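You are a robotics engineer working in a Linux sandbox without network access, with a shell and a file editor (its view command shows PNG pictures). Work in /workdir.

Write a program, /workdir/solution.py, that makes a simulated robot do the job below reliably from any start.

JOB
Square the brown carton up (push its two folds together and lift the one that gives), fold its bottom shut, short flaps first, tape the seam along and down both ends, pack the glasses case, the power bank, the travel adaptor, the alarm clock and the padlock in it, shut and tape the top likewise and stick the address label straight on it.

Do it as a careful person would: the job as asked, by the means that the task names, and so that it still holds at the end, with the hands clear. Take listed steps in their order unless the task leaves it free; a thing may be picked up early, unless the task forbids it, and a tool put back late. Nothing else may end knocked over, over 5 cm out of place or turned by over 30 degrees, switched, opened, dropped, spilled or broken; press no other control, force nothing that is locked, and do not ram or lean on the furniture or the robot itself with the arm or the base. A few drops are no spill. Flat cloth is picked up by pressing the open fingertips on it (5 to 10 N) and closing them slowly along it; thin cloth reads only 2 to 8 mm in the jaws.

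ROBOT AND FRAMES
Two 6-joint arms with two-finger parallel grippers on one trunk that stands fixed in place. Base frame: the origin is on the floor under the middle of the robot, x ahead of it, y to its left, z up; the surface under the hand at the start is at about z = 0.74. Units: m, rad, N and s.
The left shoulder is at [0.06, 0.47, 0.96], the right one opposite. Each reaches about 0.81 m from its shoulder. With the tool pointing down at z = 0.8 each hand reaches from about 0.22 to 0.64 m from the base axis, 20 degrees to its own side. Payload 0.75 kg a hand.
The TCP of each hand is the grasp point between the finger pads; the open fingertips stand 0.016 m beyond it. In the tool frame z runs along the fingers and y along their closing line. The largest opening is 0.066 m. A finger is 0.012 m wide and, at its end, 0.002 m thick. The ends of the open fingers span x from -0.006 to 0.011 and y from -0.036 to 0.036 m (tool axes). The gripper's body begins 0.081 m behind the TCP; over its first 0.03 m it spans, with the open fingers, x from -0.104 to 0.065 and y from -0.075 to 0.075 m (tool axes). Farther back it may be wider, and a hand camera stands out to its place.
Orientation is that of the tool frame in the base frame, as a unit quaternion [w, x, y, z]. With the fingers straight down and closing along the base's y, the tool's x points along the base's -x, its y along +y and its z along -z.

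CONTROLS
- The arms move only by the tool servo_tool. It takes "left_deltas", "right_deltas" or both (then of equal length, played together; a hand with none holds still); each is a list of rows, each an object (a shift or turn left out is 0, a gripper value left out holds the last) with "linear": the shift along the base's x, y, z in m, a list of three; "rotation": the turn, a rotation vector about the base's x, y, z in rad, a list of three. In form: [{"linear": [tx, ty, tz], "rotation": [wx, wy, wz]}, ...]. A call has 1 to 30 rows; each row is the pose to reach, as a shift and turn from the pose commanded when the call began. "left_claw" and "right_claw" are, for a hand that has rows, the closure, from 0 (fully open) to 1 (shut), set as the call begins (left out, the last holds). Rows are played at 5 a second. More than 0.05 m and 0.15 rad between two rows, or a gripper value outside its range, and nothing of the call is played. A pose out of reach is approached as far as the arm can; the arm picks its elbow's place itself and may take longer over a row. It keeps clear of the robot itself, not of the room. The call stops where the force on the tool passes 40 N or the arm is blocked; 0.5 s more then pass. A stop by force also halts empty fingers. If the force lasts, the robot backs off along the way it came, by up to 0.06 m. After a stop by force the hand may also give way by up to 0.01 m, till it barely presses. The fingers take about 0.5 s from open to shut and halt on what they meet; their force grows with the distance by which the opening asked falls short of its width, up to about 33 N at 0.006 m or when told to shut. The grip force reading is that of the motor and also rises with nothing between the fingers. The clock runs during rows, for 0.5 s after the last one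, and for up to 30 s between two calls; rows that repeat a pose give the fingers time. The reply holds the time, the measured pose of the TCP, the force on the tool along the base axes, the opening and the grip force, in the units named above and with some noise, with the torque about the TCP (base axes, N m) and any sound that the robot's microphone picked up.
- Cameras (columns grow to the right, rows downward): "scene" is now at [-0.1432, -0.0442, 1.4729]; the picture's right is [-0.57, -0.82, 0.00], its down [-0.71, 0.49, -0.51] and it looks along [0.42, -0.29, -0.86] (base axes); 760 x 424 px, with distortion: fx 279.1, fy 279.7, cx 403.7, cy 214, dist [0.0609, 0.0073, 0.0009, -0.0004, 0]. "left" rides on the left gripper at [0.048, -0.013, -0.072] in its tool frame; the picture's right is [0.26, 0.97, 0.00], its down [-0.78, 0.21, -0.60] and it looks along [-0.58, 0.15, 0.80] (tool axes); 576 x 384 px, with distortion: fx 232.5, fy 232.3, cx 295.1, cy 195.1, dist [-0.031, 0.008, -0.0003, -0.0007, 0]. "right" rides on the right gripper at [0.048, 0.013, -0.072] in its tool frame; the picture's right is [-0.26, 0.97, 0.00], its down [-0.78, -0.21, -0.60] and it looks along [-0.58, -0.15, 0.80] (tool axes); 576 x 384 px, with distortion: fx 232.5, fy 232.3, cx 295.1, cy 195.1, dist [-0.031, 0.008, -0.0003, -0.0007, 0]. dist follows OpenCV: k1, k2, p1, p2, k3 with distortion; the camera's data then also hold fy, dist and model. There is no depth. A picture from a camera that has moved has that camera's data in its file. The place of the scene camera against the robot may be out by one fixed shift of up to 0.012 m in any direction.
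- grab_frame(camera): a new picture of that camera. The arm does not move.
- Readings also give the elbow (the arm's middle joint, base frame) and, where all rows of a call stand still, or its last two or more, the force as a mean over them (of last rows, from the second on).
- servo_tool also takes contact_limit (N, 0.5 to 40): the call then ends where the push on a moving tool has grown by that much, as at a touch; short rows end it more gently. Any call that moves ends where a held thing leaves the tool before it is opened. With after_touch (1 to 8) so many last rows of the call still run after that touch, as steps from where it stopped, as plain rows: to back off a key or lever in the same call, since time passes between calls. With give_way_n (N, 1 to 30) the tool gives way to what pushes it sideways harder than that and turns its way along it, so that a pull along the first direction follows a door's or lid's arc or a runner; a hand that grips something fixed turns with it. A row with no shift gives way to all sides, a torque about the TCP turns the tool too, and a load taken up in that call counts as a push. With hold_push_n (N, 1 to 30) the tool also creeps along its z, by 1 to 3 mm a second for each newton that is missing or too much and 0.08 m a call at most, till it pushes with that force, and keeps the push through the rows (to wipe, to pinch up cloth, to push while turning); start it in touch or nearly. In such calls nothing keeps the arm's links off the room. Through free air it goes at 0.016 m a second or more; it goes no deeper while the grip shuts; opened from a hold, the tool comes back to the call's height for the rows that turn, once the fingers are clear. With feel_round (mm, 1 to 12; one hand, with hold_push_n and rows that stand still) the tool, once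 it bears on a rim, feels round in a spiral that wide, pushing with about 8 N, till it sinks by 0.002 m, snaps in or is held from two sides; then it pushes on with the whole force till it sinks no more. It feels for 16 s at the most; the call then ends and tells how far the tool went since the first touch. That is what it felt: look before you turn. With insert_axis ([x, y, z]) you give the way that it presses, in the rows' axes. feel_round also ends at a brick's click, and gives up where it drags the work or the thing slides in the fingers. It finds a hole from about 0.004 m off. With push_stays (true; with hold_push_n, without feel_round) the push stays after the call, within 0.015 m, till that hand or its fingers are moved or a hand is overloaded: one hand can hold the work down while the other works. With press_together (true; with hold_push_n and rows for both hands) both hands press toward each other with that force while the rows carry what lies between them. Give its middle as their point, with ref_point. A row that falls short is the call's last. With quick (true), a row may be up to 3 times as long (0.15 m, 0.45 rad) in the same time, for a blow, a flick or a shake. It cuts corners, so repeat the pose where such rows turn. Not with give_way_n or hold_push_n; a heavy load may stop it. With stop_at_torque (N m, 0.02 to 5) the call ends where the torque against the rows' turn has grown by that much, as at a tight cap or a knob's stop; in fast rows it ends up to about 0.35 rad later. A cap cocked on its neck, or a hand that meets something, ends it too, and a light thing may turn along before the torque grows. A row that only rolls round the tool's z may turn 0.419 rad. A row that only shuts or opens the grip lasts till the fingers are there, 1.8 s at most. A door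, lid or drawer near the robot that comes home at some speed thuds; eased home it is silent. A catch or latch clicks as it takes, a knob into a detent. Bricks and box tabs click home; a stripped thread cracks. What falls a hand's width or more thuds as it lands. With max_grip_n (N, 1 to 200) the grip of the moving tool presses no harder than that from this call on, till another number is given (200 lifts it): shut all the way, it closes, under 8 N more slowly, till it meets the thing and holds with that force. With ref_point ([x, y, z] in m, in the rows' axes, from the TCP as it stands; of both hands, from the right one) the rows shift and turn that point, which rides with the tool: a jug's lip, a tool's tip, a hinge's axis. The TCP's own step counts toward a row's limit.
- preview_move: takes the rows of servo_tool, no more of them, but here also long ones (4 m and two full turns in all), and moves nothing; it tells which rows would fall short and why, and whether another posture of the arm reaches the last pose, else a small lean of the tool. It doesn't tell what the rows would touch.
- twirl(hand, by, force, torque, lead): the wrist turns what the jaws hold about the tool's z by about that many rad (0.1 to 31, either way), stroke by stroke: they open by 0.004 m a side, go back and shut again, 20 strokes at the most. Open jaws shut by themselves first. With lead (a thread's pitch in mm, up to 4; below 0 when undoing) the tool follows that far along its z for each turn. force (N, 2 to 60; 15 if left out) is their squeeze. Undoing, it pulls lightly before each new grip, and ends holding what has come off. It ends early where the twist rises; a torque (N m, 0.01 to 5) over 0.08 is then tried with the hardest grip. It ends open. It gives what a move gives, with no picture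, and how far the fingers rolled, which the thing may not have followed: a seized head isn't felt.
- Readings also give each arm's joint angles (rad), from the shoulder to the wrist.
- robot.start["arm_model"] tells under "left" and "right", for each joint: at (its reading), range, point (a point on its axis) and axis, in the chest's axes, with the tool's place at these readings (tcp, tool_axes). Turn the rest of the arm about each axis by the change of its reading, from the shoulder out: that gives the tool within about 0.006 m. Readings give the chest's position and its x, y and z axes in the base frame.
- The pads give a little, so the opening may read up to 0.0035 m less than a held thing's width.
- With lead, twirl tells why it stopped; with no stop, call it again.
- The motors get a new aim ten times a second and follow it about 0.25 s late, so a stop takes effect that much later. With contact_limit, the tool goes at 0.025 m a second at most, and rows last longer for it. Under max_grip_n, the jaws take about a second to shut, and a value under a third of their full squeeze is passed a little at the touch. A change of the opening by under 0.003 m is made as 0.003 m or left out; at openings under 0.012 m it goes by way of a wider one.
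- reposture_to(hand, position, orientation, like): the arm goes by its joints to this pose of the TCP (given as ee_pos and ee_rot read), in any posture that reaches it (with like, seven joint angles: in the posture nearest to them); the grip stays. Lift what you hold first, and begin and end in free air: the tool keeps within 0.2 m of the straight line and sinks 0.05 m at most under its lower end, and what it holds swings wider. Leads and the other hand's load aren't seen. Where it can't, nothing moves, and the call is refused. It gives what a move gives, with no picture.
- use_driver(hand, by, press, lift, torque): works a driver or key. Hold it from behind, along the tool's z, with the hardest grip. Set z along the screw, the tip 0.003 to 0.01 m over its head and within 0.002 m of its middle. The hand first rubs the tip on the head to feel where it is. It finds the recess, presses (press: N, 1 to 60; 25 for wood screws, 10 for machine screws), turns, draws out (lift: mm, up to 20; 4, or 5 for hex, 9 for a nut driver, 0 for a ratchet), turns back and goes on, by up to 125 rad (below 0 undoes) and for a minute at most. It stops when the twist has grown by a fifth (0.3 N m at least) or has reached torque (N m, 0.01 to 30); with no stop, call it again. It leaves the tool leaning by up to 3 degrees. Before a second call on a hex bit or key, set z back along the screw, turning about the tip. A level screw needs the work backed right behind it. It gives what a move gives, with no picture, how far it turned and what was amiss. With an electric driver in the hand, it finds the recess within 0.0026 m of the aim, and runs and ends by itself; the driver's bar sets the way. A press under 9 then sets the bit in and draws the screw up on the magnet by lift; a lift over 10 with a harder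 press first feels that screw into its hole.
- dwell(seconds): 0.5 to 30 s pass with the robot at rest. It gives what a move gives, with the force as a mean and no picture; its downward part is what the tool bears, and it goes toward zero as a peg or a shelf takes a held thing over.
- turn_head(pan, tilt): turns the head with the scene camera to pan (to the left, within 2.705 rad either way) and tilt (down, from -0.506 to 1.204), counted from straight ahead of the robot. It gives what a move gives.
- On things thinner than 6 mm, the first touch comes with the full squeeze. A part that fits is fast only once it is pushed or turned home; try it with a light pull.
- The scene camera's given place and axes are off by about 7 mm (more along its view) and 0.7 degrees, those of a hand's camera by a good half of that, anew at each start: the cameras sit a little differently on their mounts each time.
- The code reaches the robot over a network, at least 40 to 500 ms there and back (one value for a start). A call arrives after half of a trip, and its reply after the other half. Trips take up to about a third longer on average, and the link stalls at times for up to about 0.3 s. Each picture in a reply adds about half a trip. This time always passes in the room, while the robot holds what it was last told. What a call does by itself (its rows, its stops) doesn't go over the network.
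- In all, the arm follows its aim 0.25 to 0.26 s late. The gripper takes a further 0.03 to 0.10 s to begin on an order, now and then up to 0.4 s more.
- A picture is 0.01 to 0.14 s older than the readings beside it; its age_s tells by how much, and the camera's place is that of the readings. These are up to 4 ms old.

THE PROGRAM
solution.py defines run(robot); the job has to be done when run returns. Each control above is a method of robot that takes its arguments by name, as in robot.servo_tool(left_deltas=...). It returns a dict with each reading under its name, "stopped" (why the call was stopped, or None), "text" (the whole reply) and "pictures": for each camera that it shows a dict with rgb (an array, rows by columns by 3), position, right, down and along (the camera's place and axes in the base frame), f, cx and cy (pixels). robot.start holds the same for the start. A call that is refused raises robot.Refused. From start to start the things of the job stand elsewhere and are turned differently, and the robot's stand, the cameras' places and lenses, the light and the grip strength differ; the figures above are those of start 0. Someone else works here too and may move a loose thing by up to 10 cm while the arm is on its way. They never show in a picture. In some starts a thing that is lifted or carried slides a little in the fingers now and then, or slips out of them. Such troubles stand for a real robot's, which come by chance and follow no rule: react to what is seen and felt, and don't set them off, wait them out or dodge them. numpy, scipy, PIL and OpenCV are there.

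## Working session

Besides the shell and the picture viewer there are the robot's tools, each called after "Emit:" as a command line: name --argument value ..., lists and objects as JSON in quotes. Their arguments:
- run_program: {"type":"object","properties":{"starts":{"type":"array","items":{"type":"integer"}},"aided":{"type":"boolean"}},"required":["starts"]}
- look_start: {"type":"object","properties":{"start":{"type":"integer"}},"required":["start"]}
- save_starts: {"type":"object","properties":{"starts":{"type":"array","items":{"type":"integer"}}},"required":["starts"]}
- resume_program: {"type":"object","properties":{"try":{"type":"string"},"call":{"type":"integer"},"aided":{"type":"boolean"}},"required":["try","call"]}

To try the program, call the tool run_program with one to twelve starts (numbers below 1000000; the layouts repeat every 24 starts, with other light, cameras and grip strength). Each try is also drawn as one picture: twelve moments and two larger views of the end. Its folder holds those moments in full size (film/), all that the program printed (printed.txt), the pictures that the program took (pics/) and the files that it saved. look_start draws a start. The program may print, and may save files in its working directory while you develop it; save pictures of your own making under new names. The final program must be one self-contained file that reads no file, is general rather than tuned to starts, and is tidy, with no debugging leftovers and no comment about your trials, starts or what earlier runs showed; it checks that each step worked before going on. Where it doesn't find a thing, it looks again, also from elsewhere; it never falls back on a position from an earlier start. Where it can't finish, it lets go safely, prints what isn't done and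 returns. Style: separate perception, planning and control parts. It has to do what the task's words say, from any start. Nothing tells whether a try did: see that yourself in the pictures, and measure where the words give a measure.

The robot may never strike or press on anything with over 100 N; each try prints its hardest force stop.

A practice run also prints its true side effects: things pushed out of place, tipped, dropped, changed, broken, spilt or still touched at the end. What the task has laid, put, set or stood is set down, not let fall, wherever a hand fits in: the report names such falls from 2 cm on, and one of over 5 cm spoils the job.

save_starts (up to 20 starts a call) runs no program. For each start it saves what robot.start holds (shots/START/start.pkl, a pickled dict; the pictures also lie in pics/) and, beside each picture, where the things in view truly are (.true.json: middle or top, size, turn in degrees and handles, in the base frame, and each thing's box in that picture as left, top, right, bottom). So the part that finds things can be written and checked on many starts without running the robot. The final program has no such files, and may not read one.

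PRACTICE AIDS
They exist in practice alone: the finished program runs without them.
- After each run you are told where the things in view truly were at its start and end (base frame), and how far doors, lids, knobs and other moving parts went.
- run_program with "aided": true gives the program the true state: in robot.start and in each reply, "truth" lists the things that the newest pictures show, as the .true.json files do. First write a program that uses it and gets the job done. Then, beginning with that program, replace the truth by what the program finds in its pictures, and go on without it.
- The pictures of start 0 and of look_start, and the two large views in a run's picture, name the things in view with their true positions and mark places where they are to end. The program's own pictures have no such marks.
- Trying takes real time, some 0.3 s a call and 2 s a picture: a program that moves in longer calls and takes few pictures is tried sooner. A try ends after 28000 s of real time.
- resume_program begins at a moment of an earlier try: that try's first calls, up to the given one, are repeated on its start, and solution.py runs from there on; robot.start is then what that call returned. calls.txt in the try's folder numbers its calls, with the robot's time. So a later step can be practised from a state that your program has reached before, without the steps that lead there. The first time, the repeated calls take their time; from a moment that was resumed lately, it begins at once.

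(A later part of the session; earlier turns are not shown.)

```bash
cd /workdir; cat src/65_gun.py; cat src/46_moving_items.py
```

```text
# ======================================================================== the job: handling the tape gun

class GunHandling(Shutting):
    """Takes the tape gun and puts it back, also after it has slipped out of the fingers."""

    def __init__(self, robot):
        super().__init__(robot)
        self.gun_home = None           # where the gun was taken from, until it is seen to lie there again

    def take_gun(self):
        rig, bench, arm = self.rig, self.bench, self.rig.right
        frame = bench.find('gun', bench.look())
        if frame is None:
            raise Trouble('the tape gun is not to be seen')
        bench.note('gun', frame)
        rig.travel('right', frame.pose(at_gun(back=0.08)), [frame.pose(at_gun())], claw=0)
        rig.move(0.08, right=frame.pose(at_gun(back=0.06)))
        seen = bench.find('gun', bench.look('right'), frame)
        if seen is None or frame.gap(seen)[0] > 0.02 or frame.gap(seen)[1] > 10:
            raise Trouble('the tape gun is not where it was')
        grasp = seen.pose(at_gun())
        rig.move(0.05, right=[seen.pose(at_gun(back=0.03)), grasp])
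        rig.grip('right', 1, 6, max_grip_n=200)
        if not 0.014 < arm.opening < 0.028:
            raise Trouble('the fingers missed the tape gun')
        hand = gun_in_hand(GUN_DROOP)
        arm.load, arm.held = (GUN_MASS, (GUN_CENTRE - GUN_GRIP) @ hand), gun_balls()
        arm.push_point = (ROLLER - GUN_GRIP) @ hand
        self.gun_home = self.gun_home or seen
        arm.taken = 'gun', self.gun_home, from_above(self.gun_home.pose(at_gun(GUN_DROOP)))
        bench.note('gun', None)
        rig.move(0.06, right=shifted(grasp, 0.06 * Z))

    def swing_gun(self, goal):
        """Turn the gun round where a slip would let it fall only a little way, and onto its right side."""
        for posture in plan_swing(self.rig.right.posture, goal, self.rig.gap('right'), self.bench.table):
            self.rig.travel('right', posture, margin=0.015)

    def set_down(self, side, name, frame, way):
        if name == 'gun':
            self.swing_gun(way[0])
        super().set_down(side, name, frame, way)

    def pick_up_gun(self):
        """Lift the fallen gun by its handle, so lightly that it turns and hangs, and lay it down the right way."""
        rig, bench, arm = self.rig, self.bench, self.rig.right
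        frame, rest, blocks = bench.places['gun'], bench.gun_rest, bench.blocks('gun', 'gun handle')
        x, (above, _, grasp, *lift) = plan_pickup(frame, rest, blocks)
        way = laying_gun(x, grasp[1][:, 1] @ frame.R @ GUN_RESTS[rest][0])
        spot = plan_gun_spot(way, self.gun_home, bench.table, blocks)
        rig.travel('right', above, [grasp, *lift], claw=0, margin=0.015)
        succeeds(rig.move, 0.03, contact_limit=14, right=grasp)
        rig.grip('right', 1, 7, max_grip_n=12)
        if not 0.014 < arm.opening < 0.045:
            raise Trouble('the fingers missed the tape gun')
        arm.taken, arm.load = ('gun', frame, from_above(grasp)), (GUN_MASS, ZERO)
        bench.note('gun', None)
        rig.move(0.06, right=lift)
        rig.grip('right', 1, max_grip_n=200)
        arm.taken, arm.held, bench.gun_rest = ('gun', spot, spot.poses(way)), hanging_balls(x), 'side'
        self.set_down('right', *arm.taken)

    def gun_is_home(self):
        distance, angle = self.bench.places['gun'].gap(self.gun_home)
        return self.bench.gun_rest == 'side' and distance < 0.03 and angle < 18

    def return_gun(self):
        """See that the gun lies where it was taken from; after a slip, take it there."""
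        bench = self.bench
        for _ in range(5):
            if self.gun_home is None:
                return
            self.relocate('gun')
            if not self.gun_is_home():
                self.seek('gun', self.look_closer('right', bench.places['gun'].at(-0.02, 0, GUN_Z), Z, (0.26, 0.4), 28))
            way = bench.places['gun'].poses([at_gun(back=0.08), at_gun(), shifted(at_gun(), 0.06 * Z)])
            if self.gun_is_home():
                self.gun_home = None
            elif bench.gun_rest == 'side' and min(rate_motion('right', way, bench.blocks('gun', 'gun handle'))) > 0.3:
                self.take_gun()
                self.set_down('right', *self.rig.right.taken)
            else:
                self.pick_up_gun()
        raise Trouble('the tape gun does not get back to its place')
# ======================================================================== planning: moving items about

SPOTS = np.array(list(product(np.arange(0.24, 0.63, 0.02), np.arange(-0.98, 0.46, 0.02), range(0, 360, 30))))
Carry = namedtuple('Carry', 'merit side hold spot')
Push = namedtuple('Push', 'merit side poses downward')


def holds(name, for_packing=False):
    """The ways to hold an item, as (yaw, pitch, lean, offset from its middle), the plainest first."""
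    oblong = ITEMS[name].length > 1.5 * ITEMS[name].width
    yaws = (0, 180) if oblong or name == 'padlock' else (0, 90, 180, 270)
    if for_packing:
        return [(yaw, 90, 0, 0) for yaw in yaws if name != 'padlock' or yaw == 180]
    offsets = (0, 0.3 * ITEMS[name].length, -0.3 * ITEMS[name].length) if oblong else (0,)
    leans = (0, -12, 12, -22, 22) if ITEMS[name].height > 0.03 else (0, -12, 12)
    return sorted(product(yaws, (90, 75, 60, 45, 105, 120), leans, offsets), key=awkwardness)


def plain_holds(name):
    return [hold for hold in holds(name) if hold[1] in (90, 60) and not any(hold[2:])]


def awkwardness(hold):
    return abs(hold[1] - 90) / 200 + (hold[2] / 25) ** 2 + abs(hold[3]) * 10


def holding_stage(side, name, hold):
    block = item_block(name, BASE)
    body = slab(*np.c_[block.centre - block.half, block.centre + block.half][:2], TABLE_Z + 0.01, 0.05)
    return Stage([(side, [grasping(*hold, 0.07), grasping(*hold)])], body, body[:, :2])


def rate_holds(side, name, options, spots, table, blocks):
    """For each spot, the rating of the best of these holds."""
    return np.max([holding_stage(side, name, hold).rate(spots, table, blocks, 0) for hold in options], 0)


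def rate_hold_here(side, name, hold, frame, fixed, loose):
    """How well an item can be taken where it lies; the fingers may brush the loose things beside it."""
    p, R = stacked(frame.poses([grasping(*hold, 0.07), grasping(*hold, 0.03), grasping(*hold)]))
    room, path = best_postures(side, p, R)
    brush = clearance(side, path, hand_balls(ITEMS[name].width + 0.01), loose + fixed).min()
    free = clearance(side, path, hand_balls(), fixed).min()
    return min(room / 0.15, free / 0.005, 1) + min(brush, 0.003) / 0.015 - 0.2


def ease_of_taking(name, frame, fixed, loose):
    """How easily either hand can take an item where it lies; below 0 it hardly can."""
    return max(rate_hold_here(side, name, hold, frame, fixed, loose) - awkwardness(hold)
               for side in SIDES for hold in holds(name))


def out_of_the_way(name, spots, swept):
    """Which spots keep an item clear of the balls that the work sweeps through."""
    item = ITEMS[name]
    low = swept[swept[:, 2] - swept[:, 3] < TABLE_Z + item.height + 0.015]
    body = holding_stage('left', name, holds(name)[0]).body
    points = np.c_[spots[:, :2], np.zeros(len(spots))][:, None] + body @ about(2, rad(spots[:, 2])).swapaxes(1, 2)
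    touched = [KDTree(low[low[:, 3] == radius, :2]).query(points[..., :2], distance_upper_bound=radius + 0.015)[0]
               < np.inf for radius in np.unique(low[:, 3])]
    return ~np.any(touched, (0, 2))


def plan_carry(name, frame, worth, table, fixed, loose):
    """The best way to bring an item to one of SPOTS, whose worth is given for each hand; None if there is none."""
    best = Carry(0, None, None, None)
    for side, values in worth.items():
        spots, values = SPOTS[values > 0], values[values > 0]
        here = [(rate_hold_here(side, name, hold, frame, fixed, loose), hold) for hold in holds(name)]
        here = sorted((entry for entry in here if entry[0] > -0.3), key=lambda entry: awkwardness(entry[1]) - entry[0])
        for rating, hold in here[:10] if len(spots) else ():
            there = holding_stage(side, name, hold).rate(spots, table, fixed + loose, 0.3)
            way = norm(spots[:, :2] - frame.numbers[:2], axis=1) + np.abs(wrap(spots[:, 2] - frame.yaw)) / 1000
            merit = np.where(there > 0.3, values + rating + np.minimum(there, 1) - awkwardness(hold) - way, 0)
            if merit.max() > best.merit:
                best = Carry(merit.max(), side, hold, Frame(*spots[merit.argmax()]))
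    return best if best.side else None


def plan_move(name, frame, wanted, usable, table, fixed, loose, by_stages):
    """A carry to a usable spot that is wanted or, by stages, to one from which the other hand can go on; or None."""
    carry = plan_carry(name, frame, dict.fromkeys(SIDES, wanted * usable), table, fixed, loose)
    if carry or not by_stages:
        return carry
    worth = {side: 3.0 * usable * (rate_holds(other, name, plain_holds(name), SPOTS, table, fixed + loose) > 0.7)
             for side, other in (SIDES, SIDES[::-1])}
    return plan_carry(name, frame, worth, table, fixed, loose)


def plan_push(name, frame, table, fixed, loose, least):
    """A way to slide an item, from behind or from on top, to where it can be taken with more than the least ease."""
    options, body = [], holding_stage('left', name, holds(name)[0]).body
    for way, distance in product((X, -X, Y, -Y), (0.04, 0.07, 0.11)):
        points = frame.world(body + np.linspace(0, distance, 6)[:, None, None] * way)
        gaps = np.min([block.distance(points).min(1) for block in fixed + loose], 0)
        if gaps.min() < min(gaps[0], 0.008) - 0.004 or on_table(table, points).min() < 0.02:
            continue
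        ease = ease_of_taking(name, frame.moved(*distance * way[:2]), fixed, loose)
        if ease <= least:
            continue
        hands = product(SIDES, (90, 70, 58, 48, 38, 30), (0, -25, 25), (None, 0.018, 0.026, 0.035))
        for side, pitch, swing, gap in hands:
            head = heading(frame.origin - SHOULDER[side]) + swing - frame.yaw
            start = behind_item(name, way, head, pitch, gap) if gap else on_item(name, head, pitch)
            end = shifted(start, (distance + (gap or 0.005) - 0.005) * way)
            poses = frame.poses([shifted(start, 0.04 * Z), start, end])
            room, path = best_postures(side, *stacked(filled_in(poses)))
            free = clearance(side, path, hand_balls(0), fixed + loose).min()
            if gap:
                free = min(free, clearance(side, path[:3], hand_balls(0), [item_block(name, frame)]).min())
            if room > -0.1 and free > 0.003:
                merit = ease - distance + 4 * min(room, 0.05) + 30 * min(free, 0.012) - 0.2 * (not gap)
                options.append(Push(merit, side, poses, 0 if gap else 8))
    return max(options, key=lambda option: option.merit, default=None)


def plan_pickup(frame, rest, blocks):
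    """Where along its handle the fallen gun is taken, and the right hand's way there and up until the gun hangs."""
    def hold_option(x, *hold):
        way = frame.poses(on_handle(rest, x, *hold, back) for back in (0.07, 0.035, 0))
        rating = min(1, *rate_motion('right', way, blocks + [gun_blocks(frame, rest)['gun']]))
        return rating - awkwardness((*hold, 0)) / 2, x, way

    def with_lift(rating, x, way):
        (start, _), share = way[-1], np.linspace(0, 1, 11)[1:, None]
        ends = level_grid((0.26, 0.58), (-0.9, -0.05), TABLE_Z + hanging_length(x) + 0.04, 0.04).reshape(-1, 1, 1, 3)
        bends = 0.09 * np.array([ZERO, X, -X, Y, -Y])[:, None]
        p = (start + share * (ends - start) + 4 * share * (1 - share) * bends).reshape(-1, len(share), 3)
        _, R = stacked(between(way[-1], (start, tool(heading(way[-1][1][:, 1]) - 90, 90)), share[:, 0]))
        before = stacked(way)
        room, paths = best_postures('right', np.concatenate([np.tile(before[0], (len(p), 1, 1)), p], 1),
                                    np.r_[before[1], R])
        dragged = np.min([block.distance(p * (1, 1, 0) + GUN_Z * Z) for block in blocks], 0)
        merit = (np.minimum(np.minimum(room / 0.15, clearance('right', paths, hand_balls(), blocks).min(1) / 0.015), 1)
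                 + np.minimum(dragged, 0.09)[:, 1:].mean(1) / 0.03 + np.minimum(dragged[:, -1] - 0.09, 0) / 0.03
                 - norm(np.diff(p, axis=1), axis=-1).sum(1))
        return rating + merit.max(), x, way + list(zip(p[merit.argmax()], R))

    options = [hold_option(*hold)
               for hold in product((-0.125, -0.09), (0, 180), (90, 70, 50, 110, 130), (0, -14, 14, -28, 28))]
    options = sorted((option for option in options if option[0] > -1), key=lambda option: -option[0])[:8]
    if not options:
        raise Trouble('the tape gun lies out of reach')
    return max((with_lift(*option) for option in options), key=lambda option: option[0])[1:]


def plan_gun_spot(way, home, table, blocks):
    """A frame, near the gun's own, in which it can be laid down by this way and then be taken as usual."""
    stage = gun_stage() + Stage([('right', way)], np.zeros((0, 3)), ())
    grid = product(np.arange(0.36, 0.68, 0.02), np.arange(-0.9, -0.35, 0.03), range(-60, 61, 15))
    spots = np.array([home.numbers, *grid])
    merit = np.minimum(stage.rate(spots, table, blocks, -9), 1) - norm((spots - home.numbers) * (1, 1, 0.002), axis=1)
    return Frame(*spots[merit.argmax()])


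def plan_swing(now, goal, gap, table):
    """Two postures between which the upright right hand turns the gun to a goal's heading, low and off the edge."""
    _, R = stacked([forward('right', now), goal])
    across = R[..., 1] * (1, 1, 0) / norm(R[:, :2, 1], axis=1, keepdims=True)
    if across[0] @ across[1] > cos(50):
        return []
    points = level_grid((0.3, 0.61), (-0.88, -0.45), (TABLE_Z + 0.205), 0.025).reshape(-1, 1, 3)
    pairs = inverse('right', points, np.stack([np.cross(Z, across), across, [-Z, -Z]], -1))
    ends = np.where(pairs[..., 0, 4:5] > 0, pairs[..., 0, :], pairs[..., 1, :])
    free, middle = gap(np.linspace(ends[:, 0], ends[:, 1], 15)).min(0), (table[0] + 0.23, -0.66)
    merit = np.minimum(np.minimum(joint_room(ends) / 0.1, free / 0.02), 1) - norm(points[:, 0, :2] - middle, axis=1)
    return ends[merit.argmax()] if merit.max() > 0 else []


# ======================================================================== planning: where to look from

JOINT_WEIGHTS = vec(1, 2, 2, 1, 1, 0.4)


def viewing_postures(view, target, facing, distances, blocks, slant=57):
    """Postures in which the hand camera that took this view sees a point of a surface that faces this way."""
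    p0, R0 = forward(view.side, view.reading)
    eye, ray = R0.T @ (view.told[0] - p0), R0.T @ view.told[1] @ unit(vec(0, -0.15, 1))
    limits = np.c_[(-180, 5, -180, distances[0]), (180, 100, 180, distances[1])]
    head, pitch, roll, distance = np.random.default_rng(1).uniform(*limits.T, (6000, 4)).T
    R = about(2, rad(head)) @ about(1, rad(90 + pitch)) @ about(2, rad(roll))
    p = target - (R @ ray) * distance[:, None] - R @ eye
    keep = (p[:, 2] > 0.89) & (p[:, 2] < 1.1) & (p[:, 0] > 0.25) & (R @ ray @ facing < -cos(slant))
    keep &= in_sight(target, p + R @ eye, [block for block in blocks if block.distance(target) > 0.03])
    q = inverse(view.side, p[keep], R[keep]).reshape(-1, 6)
    q = q[(slack(q[:, None]) > 0.2) & (clearance(view.side, q, hand_balls(), blocks) > 0.04)]
    if not len(q):
        raise Trouble(f'the {view.side} camera gets no good view')
    return q[np.argsort(norm((q - view.reading) * JOINT_WEIGHTS, axis=1))]


def calibration_postures(view, target, blocks, count=7):
    """A tour of postures, as different as may be, from which a hand camera sees a point on the table."""
    q = viewing_postures(view, target, Z, (0.2, 0.42), blocks)
    chosen = [0]
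    while len(chosen) < count:
        chosen.append(norm((q[:, None] - q[chosen]) * JOINT_WEIGHTS, axis=-1).min(1).argmax())
    tour = [view.reading]
    while chosen:
        tour.append(q[chosen.pop(np.abs(q[chosen] - tour[-1]).sum(1).argmin())])
    return tour[1:]
```

```bash
cd /workdir; cat src/60_job.py; cat src/62_erecting.py
```

```text
# ======================================================================== the job: getting ready, moving things

def succeeds(step, *arguments, **options):
    with suppress(Trouble):
        step(*arguments, **options)
        return True
    return False


class Preparation:
    """The first steps: look round, calibrate, and make room for the carton."""

    def __init__(self, robot):
        self.rig = Rig(robot)
        self.bench = Bench(self.rig)
        self.plan = {}                 # for each stage of the work, the stage and its site
        self.misses = dict.fromkeys(ITEMS, 0)      # how often in a row the taking of each item was begun in vain

    @property
    def carton(self):
        return self.bench.places['carton']

    def attempt(self, step, *arguments, tries=5):
        """Do a step; after trouble, let go and do it again. Every step begins by looking at how things stand."""
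        for _ in range(tries):
            try:
                return step(*arguments)
            except Failure:
                raise
            except Exception as trouble:
                print(f'{step.__name__}: {trouble}')
                self.let_go()
        raise Failure(f'{step.__name__} does not succeed')

    def repeat(self, step, *arguments):
        """Attempt a step that moves an item, for as long as it finds one to move."""
        if all(self.attempt(step, *arguments, tries=7) for _ in range(5 * len(ITEMS))):
            raise Failure('the items do not get to their places')

    def let_go(self):
        """Stop pushing, put back what the hands hold and take them clear."""
        for _ in range(4):
            succeeds(self.rig.press, left=ZERO, right=ZERO)
            free = [side for side in SIDES if succeeds(self.free_hand, side)]
            if [side for side in free if succeeds(self.park, side)] == list(SIDES):
                return
        raise Failure('the hands do not get clear')

    def park(self, side):
        self.withdraw(side)
        self.rig.reposture(side, AWAY)

    def free_hand(self, side):
        arm = self.rig.arms[side]
        if arm.opening < 0.008:
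            arm.empty()
        if arm.taken:
            self.set_down(side, *arm.taken)
        else:
            self.rig.grip(side, closure_for(arm.opening + 0.013), max_grip_n=200)
            succeeds(self.rig.back_off, side)

    def give_up(self):
        """Lower what could not be put back until it rests on something, and let go of it there."""
        for side, arm in self.rig.arms.items():
            if arm.taken:
                lowered = shifted(arm.aim, (arm.taken[2][-1][0] - arm.aim[0]) * Z)
                succeeds(self.rig.move, 0.03, contact_limit=12, **{side: lowered})
                arm.empty()
        with suppress(Failure):
            self.let_go()

    def withdraw(self, *sides):
        """Take the hands out of the scene camera's view."""
        for side in sides or SIDES:
            self.rig.travel(side, AWAY, claw=0)

    def look_round(self):
        rig, bench = self.rig, self.bench
        rig.blocks.update(unknown=Block(BASE, (0, 2), (-2, 2), (0, 0.84)),
                          card=Block(BASE, (0.66, 2), (-2, 2), (0, 1.02)))
        for side, arm in rig.arms.items():
            rig.reposture(side, arm.posture - vec(0, 0.08, 0, 0, 0, 0))
        self.withdraw()
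        for pan, tilt in ((-0.25, 0.85), (0.1, 0.95), (-0.6, 0.9), (-0.25, 0.85)):
            rig.call('turn_head', pan=pan, tilt=tilt)
            view = bench.look()
            if bench.table is None:
                bench.table = find_table(view)
            missing = bench.survey(view)
            if not missing and pan == -0.25:
                del rig.blocks['unknown']
                return
        raise Trouble('not found: ' + ', '.join(missing))

    def calibrate(self):
        rig, bench = self.rig, self.bench
        scene = bench.look()
        bench.survey(scene)
        items = np.mean([bench.places[name].at(0, 0, TABLE_Z) for name in ITEMS], 0)
        targets = {'left': (items + self.carton.at(0, 0.1, TABLE_Z)) / 2, 'right': self.carton.at(0, 0, TABLE_Z)}
        rig.blocks['unknown'] = Block(BASE, (0, 2), (-2, 2), (0, 0.82))
        hands = {side: [] for side in SIDES}
        for side in SIDES:
            for posture in calibration_postures(rig.look(side), targets[side], bench.blocks()):
                rig.travel(side, posture)
                hands[side].append(rig.look(side))
            self.withdraw(side)
        del rig.blocks['unknown']
        if not bench.calibrate(scene, hands):
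            raise Trouble('the cameras do not agree')
        bench.survey(bench.look())
        self.plan = plan_sites(bench.table, bench.fixed_blocks(), self.carton, bench.places['label'])

    def look_closer(self, side, target, facing, distances, slant=57):
        """A hand camera's picture of a point on a surface that faces this way."""
        rig = self.rig
        rig.travel(side, viewing_postures(rig.look(side), target, facing, distances, self.bench.blocks(), slant)[0])
        view = self.bench.look(side)
        self.withdraw(side)
        return view

    def seek(self, name, view):
        """Note where a thing lies on the table. If the overview does not show it, the hands' cameras look round."""
        bench = self.bench
        for side, x, y in ((None, 0, 0), ('right', 0.55, -0.45), ('left', 0.55, 0.1), ('right', 0.4, -0.8)):
            frame = bench.refind(name, self.look_closer(side, vec(x, y, TABLE_Z), Z, (0.3, 0.45), 35) if side else view)
            if frame and self.rig.blocks['carton'].distance(frame.at(0, 0, TABLE_Z + 0.08)) > 0:
                return bench.note(name, frame)
        raise Trouble(f'the {name} is not to be seen')

    def relocate(self, *names):
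        """Look for things with the arms out of the way."""
        self.withdraw()
        view = self.bench.look()
        for name in names:
            self.seek(name, view)

    def home_in(self, side, name, hold):
        """Bring a hand over an item, guided by its camera; gives the item's frame."""
        rig, bench, frame = self.rig, self.bench, self.bench.places[name]
        symmetry = 360 / len(holds(name, True))
        rig.travel(side, frame.pose(grasping(*hold[:3], 0, 0.07)), [frame.pose(grasping(*hold))], claw=0)
        for look in range(4):
            seen = bench.find(name, bench.look(side), frame)
            if seen is None and (look or self.misses[name] > 1):
                break
            if seen is None:
                raise Trouble(f'the {name} is not under the hand')
            seen = Frame(seen.x, seen.y, frame.yaw + wrap(seen.yaw - frame.yaw, symmetry))
            bench.note(name, seen)
            (distance, angle), frame = frame.gap(seen), seen
            if distance > 0.03 or angle > 35:
                raise Trouble(f'the {name} is not where it was')
            if look and distance < 0.005 and angle < 6:
                break
            rig.move(**{side: frame.pose(grasping(*hold[:3], 0, 0.055))},
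                     claws={side: closure_for(ITEMS[name].width + 0.018)})
        return frame

    def take(self, side, name, hold):
        """Grasp an item and lift it a little."""
        rig, arm = self.rig, self.rig.arms[side]
        self.misses[name] += 1
        frame = self.home_in(side, name, hold)
        grasp = frame.pose(grasping(*hold))
        rig.move(0.05, **{side: frame.pose(grasping(*hold, 0.04))})
        grasp = shifted(grasp, np.clip(arm.aim[0] - arm.pose[0], -0.005, (0.005, 0.005, 0)))
        rig.move(0.05, **{side: grasp})
        if arm.pose[0][2] > grasp[0][2] + 0.014:
            raise Trouble(f'the fingers do not get down beside the {name}')
        rig.grip(side, 1, 5, max_grip_n=200)
        if not ITEMS[name].width - 0.018 < arm.opening < MAX_OPENING - 0.003:
            raise Trouble(f'the fingers missed the {name}')
        self.misses[name] = 0
        block = item_block(name, frame)
        along = block.centre[0] + vec(-1, 0, 1) * (block.half[0] - 0.02)
        points = frame.world(np.outer(along, X) + (TABLE_Z + 0.025) * Z)
        arm.held = np.c_[(points - grasp[0]) @ grasp[1], np.full(3, 0.025)]
        arm.taken = name, frame, from_above(grasp)
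        self.bench.note(name, None)
        rig.move(0.08, **{side: shifted(grasp, 0.055 * Z)})

    def release(self, side):
        arm = self.rig.arms[side]
        if arm.opening < 0.008:
            raise Trouble(f'the {arm.taken[0]} slipped out')
        self.rig.grip(side, closure_for(arm.opening + 0.016))
        arm.empty()

    def set_down(self, side, name, frame, way):
        """Put what a hand holds on the table."""
        self.rig.travel(side, way[0], way[1:], margin=0.01)
        self.rig.move(0.06, **{side: way[1:]})
        self.release(side)
        self.bench.note(name, frame)
        self.rig.move(0.1, **{side: shifted(way[-1], 0.06 * unit(Z - way[-1][1][:, 2]))})

    def carry(self, name, wanted, by_stages=True):
        """Bring an item to one of the spots that are wanted, or at least to the other hand; whether there was a way."""
        bench = self.bench
        if self.nudge(name):
            return True
        move = plan_move(name, bench.places[name], wanted, bench.in_view(), bench.table, bench.blocks(*ITEMS),
                         bench.loose_blocks(name), by_stages)
        if move:
            self.withdraw(SIDES[move.side == 'left'])
            self.take(move.side, name, move.hold)
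            self.set_down(move.side, name, move.spot, from_above(move.spot.pose(grasping(*move.hold))))
        return bool(move)

    def nudge(self, name):
        """Push an item that is hard to grasp, or was missed twice, to a better place; whether that was done."""
        rig, bench = self.rig, self.bench
        frame, fixed, loose = bench.places[name], bench.blocks(*ITEMS), bench.loose_blocks(name)
        ease = -0.4 if self.misses[name] > 1 else ease_of_taking(name, frame, fixed, loose)
        plan = ease < 0.1 and plan_push(name, frame, bench.table, fixed, loose, ease + 0.4)
        if plan:
            _, side, (above, start, end), downward = plan
            self.misses[name] = 0
            self.withdraw(SIDES[side == 'left'])
            rig.travel(side, above, [start, end], claw=1, margin=0.015)
            rig.move(0.04, **{side: start})
            rig.press(**{side: -downward * Z})
            rig.arms[side].push = downward * (0.5 * unit(end[0] - start[0]) - Z)
            rig.move(0.04, **{side: end})
            rig.press(**{side: ZERO})
            rig.move(0.06, **{side: shifted(end, 0.01 * unit(start[0] - end[0]) + 0.05 * Z)})
        return bool(plan)

    def for_packing(self, name, spots, carton):
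        """Which spots let the right hand take an item for packing while the carton stands open in this frame."""
        blocks = self.bench.blocks('carton', name) + [open_carton_block(carton)]
        return rate_holds('right', name, holds(name, True), spots, self.bench.table, blocks) > 0.7

    def flat_slide(self):
        return plan_flat_slide(self.carton, self.plan['square'][1], self.bench.table, self.bench.fixed_blocks())

    def make_room(self):
        """Move the items that lie where the carton or the arms will pass."""
        swept = [stage.swept(site) for stage, site in self.plan.values()]
        swept += [np.c_[frame.world(FLAT_PRINT), np.full(len(FLAT_PRINT), 0.01)]
                  for frames, _ in self.flat_slide() for frame in frames]
        self.repeat(self.clear_next, np.concatenate(swept + [gun_stage().swept(self.bench.places['gun'])]))

    def clear_next(self, swept):
        """Move the easiest of the items that lie in the way or that the carton would cut off; whether there was one."""
        self.relocate(*ITEMS)
        places, fixed = self.bench.places, self.bench.fixed_blocks()
        later = fixed + [open_carton_block(self.plan['pack'][1])]
        to_push = [name for name in ITEMS if ease_of_taking(name, places[name], fixed, []) < 0.1]
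        swept = np.vstack([swept] + [np.r_[places[name].at(0, 0, TABLE_Z), 0.12] for name in to_push])
        in_the_way = [name for name in ITEMS if not out_of_the_way(name, places[name].numbers[None], swept)[0]
                      or ease_of_taking(name, places[name], later, []) < 0.2]
        if in_the_way and not any(self.put_aside(name, swept) for name in self.easiest_first(in_the_way)):
            raise Trouble('there is no way to move the ' + ', '.join(in_the_way))
        return bool(in_the_way)

    def put_aside(self, name, swept):
        """Carry an item out of the way, if possible to where it can be packed from; whether there was a way."""
        by_left = rate_holds('left', name, plain_holds(name), SPOTS, self.bench.table, self.bench.blocks(name)) > 0.7
        wanted = np.maximum(3.0 * by_left, 4.0 * self.for_packing(name, SPOTS, self.plan['pack'][1]))
        wanted *= self.bench.in_view(open_carton_block(self.plan['pack'][1]))
        return self.carry(name, wanted * out_of_the_way(name, SPOTS, swept + (0, 0, 0, 0.01)))

    def easiest_first(self, names):
        """Among items that are as easy to take, those on the left come first, since the others are handed across."""
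        places, fixed = self.bench.places, self.bench.blocks(*ITEMS)
        ease = {name: ease_of_taking(name, places[name], fixed, self.bench.loose_blocks(name)) for name in names}
        return sorted(names, key=lambda name: -places[name].y - ease[name])


# ======================================================================== the job: erecting the carton

class Erecting(Preparation):
    """From the flat carton to a square tube that stands on the flaps of its top."""

    def suits(self, stage, enough=0.5, leniency=0.0):
        """Whether the carton lies well enough for a stage of the work."""
        stage, site = self.plan[stage]
        both = np.array([self.carton.numbers, site.numbers])
        here, best = stage.rate(both, self.bench.table, self.bench.fixed_blocks(), -9)
        return here > min(enough, best - 0.3) - leniency

    def find_lying(self, shears=(2, 20, 40, 60, 80, 100, 125), slides=(0, -0.03)):
        """Look at the lying tube; gives its shear."""
        guesses = [(*self.carton.moved(u=u).numbers, shear) for shear in shears for u in slides]
        return self.bench.fit_carton(lying_carton, guesses, (0.02, 0.02, 6, 12))[0]

    def find_flat(self):
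        self.withdraw()
        frame = self.bench.find('carton', self.bench.look(), self.carton)
        if frame is None:
            raise Trouble('the flat carton is not to be seen')
        self.bench.note('carton', frame, lying_carton(frame, 2))

    def slide_flat(self):
        """Slide the flat carton to where both hands can work on its folds."""
        rig = self.rig
        for leniency in (0, 0, 0, 0.2, 0.4, 0.6):
            self.find_flat()
            if self.suits('square', 0.7, leniency):
                return
            frames, hands = self.flat_slide()[0]
            ways = {side: [frame.pose(pose) for frame in frames] for side, pose in hands.items()}
            for side, way in ways.items():
                rig.travel(side, shifted(way[0], 0.04 * Z), way, claw=0)
            rig.move(0.05, **{side: way[0] for side, way in ways.items()})
            rig.press(**dict.fromkeys(ways, -12 / len(ways) * Z))
            for side, way in ways.items():
                rig.arms[side].push = rig.arms[side].push + 4 / len(ways) * unit(way[-1][0] - way[0][0])
            rig.move(0.06, 0.25, **ways)
            rig.press(**dict.fromkeys(ways, ZERO))
            self.bench.note('carton', frames[-1], lying_carton(frames[-1], 2))
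            rig.move(0.1, **{side: shifted(way[-1], 0.05 * Z) for side, way in ways.items()})
        raise Trouble('the flat carton does not slide into place')

    def square(self):
        """Open the tube, and bend it past square until its creases have given enough for it to stay open."""
        effort = 1.0
        for _ in range(5):
            self.withdraw()
            shear = self.find_lying()
            if shear > 80:
                return
            if shear > 50 and not self.suits('square', 0):
                self.shift(self.plan['square'][1], partial(beside_lying, shear))
            elif self.raise_fold(shear, effort):
                self.overbend()
            else:
                effort += 0.15
        raise Trouble('the carton does not stay square')

    def raise_fold(self, shear, effort):
        """Push the folds together and lift the one that gives; whether the tube opened."""
        rig, frame = self.rig, self.carton
        steps = [(shear, np.interp(shear, *np.array(SQUARING).T[:2]), 0)]
        steps += [step for step in SQUARING if step[0] > shear + 3]
        rising = frame.poses(raising_fold(step[0]) for step in steps)
        low, outside, beside = frame.poses([at_low_fold(), at_low_fold(0.02), at_rising_fold(shear, 0.02)])
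        rig.travel('right', shifted(beside, 0.04 * Z), rising, claw=1)
        rig.travel('left', shifted(outside, 0.04 * Z), [low], claw=1)
        rig.left.push = -3 * Z
        rig.move(0.05, left=outside, right=beside)
        rig.move(0.03, left=low, right=rising[0])
        for (angle, together, down), last in zip(steps, steps[:1] + steps):
            together *= effort if angle < 20 else 1
            rig.left.push, rig.right.push = -together * frame.U - 3 * Z, together * frame.U - down * Z
            rig.move(0.05, left=low, right=frame.poses(raising_fold(a) for a in np.linspace(last[0], angle, 4)[1:]))
            if angle == 25 and self.find_lying((2, angle)) < 12:
                self.let_go()
                return False
        rig.left.push = ZERO
        rig.move(0.04, left=frame.pose(LEFT_ASIDE))
        return True

    def overbend(self):
        """Hold the tube far past square while its creases give, and let it come back slowly."""
        rig = self.rig
        self.find_lying((110, 125), (-0.03, -0.06))
        frame = self.carton
        rig.right.push = 2 * frame.U - 7 * Z
        rig.move(0.03, right=frame.poses(at_rising_fold(angle) for angle in (125, 129, 133)))
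        rig.wait(20)
        rig.right.push = -2 * Z
        rig.move(0.025, right=frame.poses(at_rising_fold(angle) for angle in (130, 120, 110)))
        rig.right.push = ZERO
        rig.move(0.015, right=frame.poses([at_rising_fold(100), at_rising_fold(90), at_rising_fold(90, 0.04)]))
        rig.move(0.08, right=shifted(rig.right.aim, 0.03 * Z))
        self.bench.note('carton', frame, lying_carton(frame, 60) + lying_carton(frame, 105))

    def shift(self, goal, hold):
        """Slide the carton to a frame between the open hands, with a hold(end, gap)."""
        frames = plan_slide(self.carton, goal, FOOTPRINT, self.bench.table, self.bench.fixed_blocks())
        self.squeeze(frames, [hold] * len(frames), 8)

    def squeeze(self, frames, holds, force, lift=0.0, first=None):
        """Take the carton between the open hands and carry it through frames, each with its hold(end, gap)."""
        rig, first = self.rig, first or holds[0]
        ways = {side: [frame.pose(hold(end, 0)) for frame, hold in zip(frames, holds)] for side, end in END_OF.items()}
        for side, end in END_OF.items():
            rig.travel(side, frames[0].pose(first(end, 0.035)), ways[side], claw=0)
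        rig.move(0.04, **{side: frames[0].pose(first(end, 0)) for side, end in END_OF.items()})
        rig.press(**{side: lift * Z - force * end * frames[0].U for side, end in END_OF.items()})
        for number, frame in enumerate(frames):
            rig.left.push, rig.right.push = lift * Z - force * frame.U, lift * Z + force * frame.U
            rig.move(0.05, **{side: way[number] for side, way in ways.items()})
        rig.blocks['carton'].frame = self.bench.places['carton'] = frames[-1]
        rig.press(left=ZERO, right=ZERO)
        rig.move(0.04, **{side: frames[-1].pose(holds[-1](end, 0.035)) for side, end in END_OF.items()})

    def find_tube(self):
        """Look at the open tube; gives its shear, and whether it stands on its end."""
        def shape(frame, shear, stands):
            return standing_carton(frame, HIGH_TOP, shear=shear) if stands > 0.5 else lying_carton(frame, shear)

        self.withdraw()
        guesses = [(*self.carton.numbers, *rest) for rest in ((90, 1), (100, 0), (75, 0))]
        shear, stands = self.bench.fit_carton(shape, guesses, (0.02, 0.02, 6, 12, 1e-3))
        return shear, stands > 0.5

    def tumble(self, start, goal, steps, hold, body, force, first=None):
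        """Turn the carton between the open hands on its way to a frame; whether the arms had a way to."""
        rating, frames, steps = plan_turn(start, goal, steps, hold, body, self.bench.fixed_blocks())
        if rating < -0.5:
            return False
        self.squeeze(frames, [partial(hold, *step) for step in steps], force, 0.6, first)
        return True

    def stand_up(self):
        """Squeeze the square tube between the open hands and turn it onto its end."""
        for _ in range(5):
            shear, stands = self.find_tube()
            if stands:
                return
            if shear < 75:
                self.square()
            elif not self.tumble(self.carton.moved(u=-0.12 * cos(shear)), self.plan['stand up'][1], STANDING_UP,
                                 standing_up, lambda angle: TUBE_HULL @ turn(Y, -angle), 10,
                                 partial(standing_up, 0, 0.84)):
                self.shift(self.plan['square'][1].moved(u=-0.04), partial(beside_lying, shear))
        raise Trouble('the carton does not stand up')
```

```bash
cd /workdir; cat src/55_bench.py src/68_packing.py src/90_run.py; cat src/66_taping.py
```

```text
# ======================================================================== what is known of the bench

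class Bench:
    """Keeps track of the table and the things on it from pictures, and tells the rig what is in its way."""

    def __init__(self, rig):
        self.rig = rig
        self.tints = {}                # how each camera renders the table top
        self.table = None
        self.overview = None           # the scene camera's latest picture
        self.places = {}               # the frames of the carton, the gun, the label and the items on the table
        self.gun_rest = 'side'

    def look(self, camera='scene'):
        view = self.rig.look(camera)
        if camera not in self.tints:
            self.tints[camera] = table_colour([view])
        view.table_colour = self.tints[camera]
        if camera == 'scene':
            self.overview = view
        return view

    def note(self, name, frame, solids=None):
        """Record where a thing is; None if it has left the table. The carton's size comes from its solids."""
        if name == 'carton':
            blocks = {name: block_round(frame, frame.local(np.concatenate(solids)))}
        else:
            shape = {'gun': partial(gun_blocks, rest=self.gun_rest), 'label': lambda f: {'feeder': feeder_block(f)}}
            blocks = shape.get(name, lambda f: {name: item_block(name, f)})(frame or BASE)
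        self.places[name] = frame
        self.rig.blocks.update(blocks)
        if frame is None:
            for key in blocks:
                del self.rig.blocks[key]

    def blocks(self, *without):
        return ROBOT_BODY + [block for name, block in self.rig.blocks.items() if name not in ('table', *without)]

    def fixed_blocks(self):
        return self.blocks('carton', *ITEMS)

    def loose_blocks(self, without):
        return [block for name, block in self.rig.blocks.items() if name in ITEMS and name != without]

    def area(self, near=None, reach=0.14):
        """The part of the table that is searched: all in front of the card, or what lies round a frame."""
        whole = vec(self.table[0] + 0.005, 0.78, self.table[2] + 0.01, self.table[3] - 0.005)
        if near is None:
            return whole
        square = vec(near.x - reach, near.x + reach, near.y - reach, near.y + reach)
        return np.clip(square, whole[[0, 0, 2, 2]], whole[[1, 1, 3, 3]])

    def find(self, name, view, near=None):
        if name == 'carton':
            return find_flat_carton(view, self.table, near)
        if name == 'gun':
            return find_gun(view, self.area(near, 0.3))
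        if name == 'label':
            return find_label(view, LABEL_Z, self.area(near, 0.2))
        cover = [block for key, block in self.rig.blocks.items() if key in ('feeder', 'card') and view.side is None]
        return find_item(view, name, self.area(near, 0.11 + ITEMS[name].length / 2), cover)

    def refind(self, name, view):
        """Look for a thing, first round its last place. That was seen from closer by, so it stands if it is near."""
        last = self.places[name]
        if name == 'gun':
            frame, self.gun_rest = find_fallen_gun(view, self.area())
            return frame
        frame = self.find(name, view, last) or self.find(name, view)
        return last if frame and last and name in ITEMS and frame.gap(last)[0] < 0.025 else frame

    def in_view(self, *blocks):
        """Which of SPOTS the scene camera sees, past the robot, the feeder, the carton and these blocks."""
        view, blocks = self.overview, [self.rig.blocks['feeder'], self.rig.blocks['carton'], *blocks]
        points = SPOTS * (1, 1, 0) + (TABLE_Z + 0.015) * Z + 0.025 * np.array([X, -X, Y, -Y])[:, None]
        return (in_sight(view.position, points, blocks) & ~view.shows(is_dark, points)).all(0)

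    def survey(self, view):
        """Note everything in a picture of the bench as it is set out; gives the names of what it does not show."""
        for name in ('carton', 'gun', 'label', *ITEMS):
            frame = self.find(name, view)
            if frame:
                self.note(name, frame, lying_carton(frame, 2))
            if frame and name == 'label':
                self.rig.blocks['card'] = find_card(view, self.table, frame) or self.rig.blocks['card']
        return [name for name in ('carton', 'gun', 'label', *ITEMS) if name not in self.places]

    def calibrate(self, scene, hands):
        """Correct the arms and cameras by these pictures; whether the result agrees with them."""
        for side, views in hands.items():
            self.tints[side] = table_colour(views)
            for view in views:
                view.table_colour = self.tints[side]
        things = {name: (self.places[name], item_solid(name)[None], ITEM_LOOKS[name][0], is_dark) for name in ITEMS}
        things['label'] = self.places['label'], label_solid(LABEL_Z)[None], is_label, is_purple
        things['carton'] = self.places['carton'], np.array(lying_carton(BASE, 2)), is_board, is_dark
        calibration = Calibration(scene, hands, self.table, things)
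        if calibration.solve() < 0.65:
            return False
        self.table, self.rig.scene_error = calibration.values['table'], calibration.values['scene']
        for side in hands:
            self.rig.arms[side].recalibrate(calibration.values[side, 'offsets'], calibration.values[side, 'mount'])
        return True

    def fit_carton(self, shape, guesses, spread):
        """Fit shape(frame, *rest) from each guess (x, y, yaw, *rest), note the best fit and give its rest."""
        def solids(values):
            return shape(Frame(*values[:3]), *values[3:])

        def best_of(starts):
            fits = [fit([view], solids, start, spread, is_board, (16, 10, 6, 3, 2)) for start in starts]
            return max(fits, key=lambda result: coverage(view, solids(result[0])) + 200 * result[1])

        view = self.look()
        values, share = best_of(guesses)
        if share < 0.5:
            likeliest = sorted(guesses, key=lambda guess: -coverage(view, solids(guess)))[:4]
            values, share = best_of([values] + [slid_over(view, solids, guess) for guess in likeliest])
        if share < 0.25:
            raise Trouble('the carton is not to be made out')
        self.note('carton', Frame(*values[:3]), solids(values))
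        return values[3:]


# ======================================================================== the job: turning the carton over, packing

class Packing(Taping):
    """Turns the carton onto its taped bottom and puts the items in."""

    def __init__(self, robot):
        super().__init__(robot)
        self.packed = set()
        self.on_the_way = set()        # what was carried toward the carton, but left the fingers too soon

    def find_turned(self):
        """How far the carton has been turned over. Its outline is the same every way up, so the tape has to tell."""
        self.withdraw()
        self.find_standing(HIGH_TOP, SHUT)
        view = self.bench.look()
        for angle in (0, 90):
            if sum(shows_tape(view, self.carton, HIGH_TOP, number, angle) for number in range(2, 14)) > 4:
                return angle
        return 180

    def turn_over(self):
        """Squeeze the carton between the open hands and turn it onto its bottom."""
        for _ in range(5):
            angle = self.find_turned()
            if angle == 180:
                return
            if angle == 0:
                self.bring('turn over', HIGH_TOP, SHUT)
            steps = TURNING_OVER if angle == 0 else ((90, 0.84), (90, 0.88)) + TURNING_OVER[5:]
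            if not self.tumble(self.carton.moved(w=-0.05 * sin(angle)), self.plan['pack'][1], steps, turning_over,
                               lambda angle: HALF_SHUT_HULL @ turn(Y, angle), 11):
                self.shift(self.plan['turn over'][1], partial(beside_standing, HIGH_TOP))
        raise Trouble('the carton does not turn over')

    def stow(self, name):
        """Put an item into the carton, if the right hand can take it where it lies; whether it could."""
        rig, bench, way = self.rig, self.bench, self.carton.poses(stowing(name))
        rating, hold = max((rate_hold_here('right', name, hold, bench.places[name], bench.blocks(*ITEMS),
                                           bench.loose_blocks(name)), hold) for hold in holds(name, True))
        if rating <= 0 or self.misses[name] > 1:
            return False
        self.withdraw('left')
        self.take('right', name, hold)
        self.on_the_way.add(name)
        rig.travel('right', way[0], way[1:])
        rig.move(0.1, right=way[1:3])
        rig.move(0.04, right=way[3])
        self.release('right')
        self.packed.add(name)
        self.on_the_way.remove(name)
        rig.move(0.1, right=way[2::-1])
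        return True

    def hand_across(self, name, by_stages=True):
        return self.carry(name, 4.0 * self.for_packing(name, SPOTS, self.carton), by_stages)

    def find_outside(self):
        """The items that lie outside the carton."""
        if self.on_the_way:
            view = self.look_closer('right', self.carton.at(0, 0, FLOOR), Z, (0.3, 0.4), 15)
            for name in self.on_the_way:
                if shows_inside(view, name, self.carton) and (self.misses[name] or not self.shows_outside(name)):
                    self.packed.add(name)
            self.on_the_way -= self.packed
        waiting = [name for name in ITEMS if name not in self.packed]
        self.relocate(*waiting)
        return waiting

    def shows_outside(self, name):
        frame = self.bench.find(name, self.bench.look())
        return frame and self.rig.blocks['carton'].distance(frame.at(0, 0, LOW_TOP)) > 0

    def pack_next(self):
        """Bring on the first item that waits or, if that has no way, another; whether one was waiting."""
        self.bring('pack', LOW_TOP, OPEN)
        waiting = self.find_outside()
        if waiting and not (self.stow(waiting[0]) or self.hand_across(waiting[0], False)
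                            or any(map(self.stow, waiting[1:]))
                            or any(map(self.hand_across, self.easiest_first(waiting)))):
            raise Trouble('there is no way to pack the ' + ', '.join(waiting))
        return bool(waiting)

    def pack(self):
        self.repeat(self.pack_next)


# ======================================================================== the job as a whole

def job_steps(job):
    return (('find the things', job.look_round),
            ('calibrate', job.calibrate),
            ('make room', job.make_room),
            ('slide the flat carton into reach', job.slide_flat),
            ('square the carton up', job.square),
            ('stand it up', job.stand_up),
            ('fold the bottom', job.fold_flaps, HIGH_TOP, 'shut bottom'),
            ('tape the bottom', job.tape_shut, HIGH_TOP, 'tape bottom'),
            ('check the tape gun', job.return_gun),
            ('turn the carton over', job.turn_over),
            ('pack the items', job.pack),
            ('fold the top', job.fold_flaps, LOW_TOP, 'shut top'),
            ('tape the top', job.tape_shut, LOW_TOP, 'tape top'),
            ('stick the label on', job.stick_label),
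            ('put the tape gun back', job.return_gun))


def run(robot):
    job = Labelling(robot)
    steps = job_steps(job)
    for number, (_, *step) in enumerate(steps):
        try:
            job.attempt(*step)
        except Exception:
            job.give_up()
            print('Not done: ' + ', '.join(what for what, *_ in steps[number:]))
            return
    print('Done.')
# ======================================================================== the job: taping an end

HAND_OVER = 9                                      # the place of the seam at which the left hand makes way for the gun
Line = namedtuple('Line', 'frame top')             # the seam, placed as the hand with the gun has to aim for it


class Taping(GunHandling):
    """Tapes the seam while the left hand holds the flaps down."""

    def sight(self, top):
        """Rest the roller on the near flap and see how it stands to the seam."""
        rig, arm, beside = self.rig, self.rig.right, self.carton.moved(w=-0.04)
        above = beside.pose(taping(-0.1, 0.05, 15, top))
        self.swing_gun(above)
        rig.travel('right', above, self.carton.poses(taping_way(top)), margin=0.015)
        arm.push = -3.5 * Z
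        rig.move(0.03, right=beside.pose(taping(-0.1, 0.01, 15, top)))
        view, (p, R) = self.bench.look(), arm.pose
        felt = p + R @ arm.push_point
        seam, roller = find_seam(view, self.carton, top), find_roller(view, felt, R @ gun_in_hand(GUN_DROOP).T, top)
        arm.push = ZERO
        rig.move(0.06, right=beside.pose(taping(-0.1, 0.04, 15, top)))
        if roller is None:
            raise Trouble('the roller is not to be made out')
        self.bench.note('carton', seam, standing_carton(seam, top, SHUT))
        error = felt - roller
        return Line(Frame(*(seam.origin + error)[:2], seam.yaw), top + error[2])

    def roll(self, line, steps):
        """Take the roller through steps; the left hand pushes the other way, so that the carton stays."""
        rig = self.rig
        for u, height, tilt, along, up in steps:
            rig.right.push = along * line.frame.U + up * Z
            rig.left.push = rig.left.push * Z - 0.7 * along * line.frame.U
            rig.move(0.03 if along or up else 0.05, 0.4, right=line.frame.pose(taping(u, height, tilt, line.top)),
                     left=rig.left.aim)

    def stick(self, line, place, tries):
        """Press the tape on at a place, if need be harder and a little aside; tells whether it was heard to unwind."""
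        for aside, harder in ((0, 1), (0, 1.35), (0.007, 1.3), (-0.007, 1.3), (0.013, 1.3), (-0.013, 1.3))[:tries]:
            trial = Line(line.frame.moved(w=aside), line.top)
            if aside:
                self.roll(trial, [place * (1, 1, 1, -0.3, -0.3)])
            self.roll(trial, [place * (1, 1, 1, harder, harder)])
            if self.rig.heard('rip'):
                return True
        return False

    def make_way(self, top):
        """Shift the left hand to the carton's far left corner, out of the gun's way."""
        rig = self.rig
        rig.press(left=ZERO)
        rig.move(0.06, left=shifted(rig.left.aim, 0.025 * Z + 0.02 * self.carton.U))
        rig.move(0.06, claws={'left': 0.8}, left=self.carton.poses([anchoring(top, 0.02), anchoring(top)]))
        rig.press(3, left=-12 * Z)

    def lay_strip(self, line, top, numbers):
        """Lay one strip of tape over these places of the seam, and cut it off."""
        taken = []
        self.rig.sounds.clear()
        for number in numbers:
            if len(taken) == number == HAND_OVER and not any(taken[2:]):
                raise Trouble('the tape does not take')
            if number == max(HAND_OVER, numbers[0]):
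                self.make_way(top)
            self.roll(line, TAPE_LEADS.get(number, ()) if taken else tape_lead(number))
            taken_along = number in (1, len(SEAM) - 1) and taken and taken[-1]
            taken.append(self.stick(line, TAPE_PLACES[number], 4 if taken_along or sum(taken) > 3 else 6))
        self.roll(line, tape_cut(numbers[-1]))

    def find_bare(self, top):
        """The places of the shut carton's seam that have no tape; the right hand looks at the wall on its side."""
        frame, scene = self.carton, self.bench.look()
        hand = self.look_closer('right', frame.at(0, -HALF_U, top - 0.02), -frame.U, (0.18, 0.3))
        return [number for number in range(len(SEAM))
                if not shows_tape(hand if number < 2 else scene, frame, top, number)]

    def tape_shut(self, top, stage):
        """Hold the flaps shut and tape them, then go over whatever the pictures show bare."""
        rig = self.rig
        for passes_left in reversed(range(4)):
            self.withdraw()
            near, _, far, _ = self.find_standing(top, FOLDED, SHUT)
            bare = range(len(SEAM)) if min(near, far) < 75 else self.find_bare(top)
            if not bare:
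                return
            if not passes_left:
                raise Trouble('the seam stays partly bare')
            self.return_gun()
            self.hold_shut(top, stage)
            self.take_gun()
            line = self.sight(top)
            for strip in np.split(bare, 1 + np.flatnonzero(np.diff(bare) > 1)):
                self.lay_strip(line, top, strip)
            rig.press(left=ZERO)
            rig.move(0.06, left=shifted(rig.left.aim, 0.04 * Z + 0.06 * self.carton.U))
            self.set_down('right', *rig.right.taken)
```

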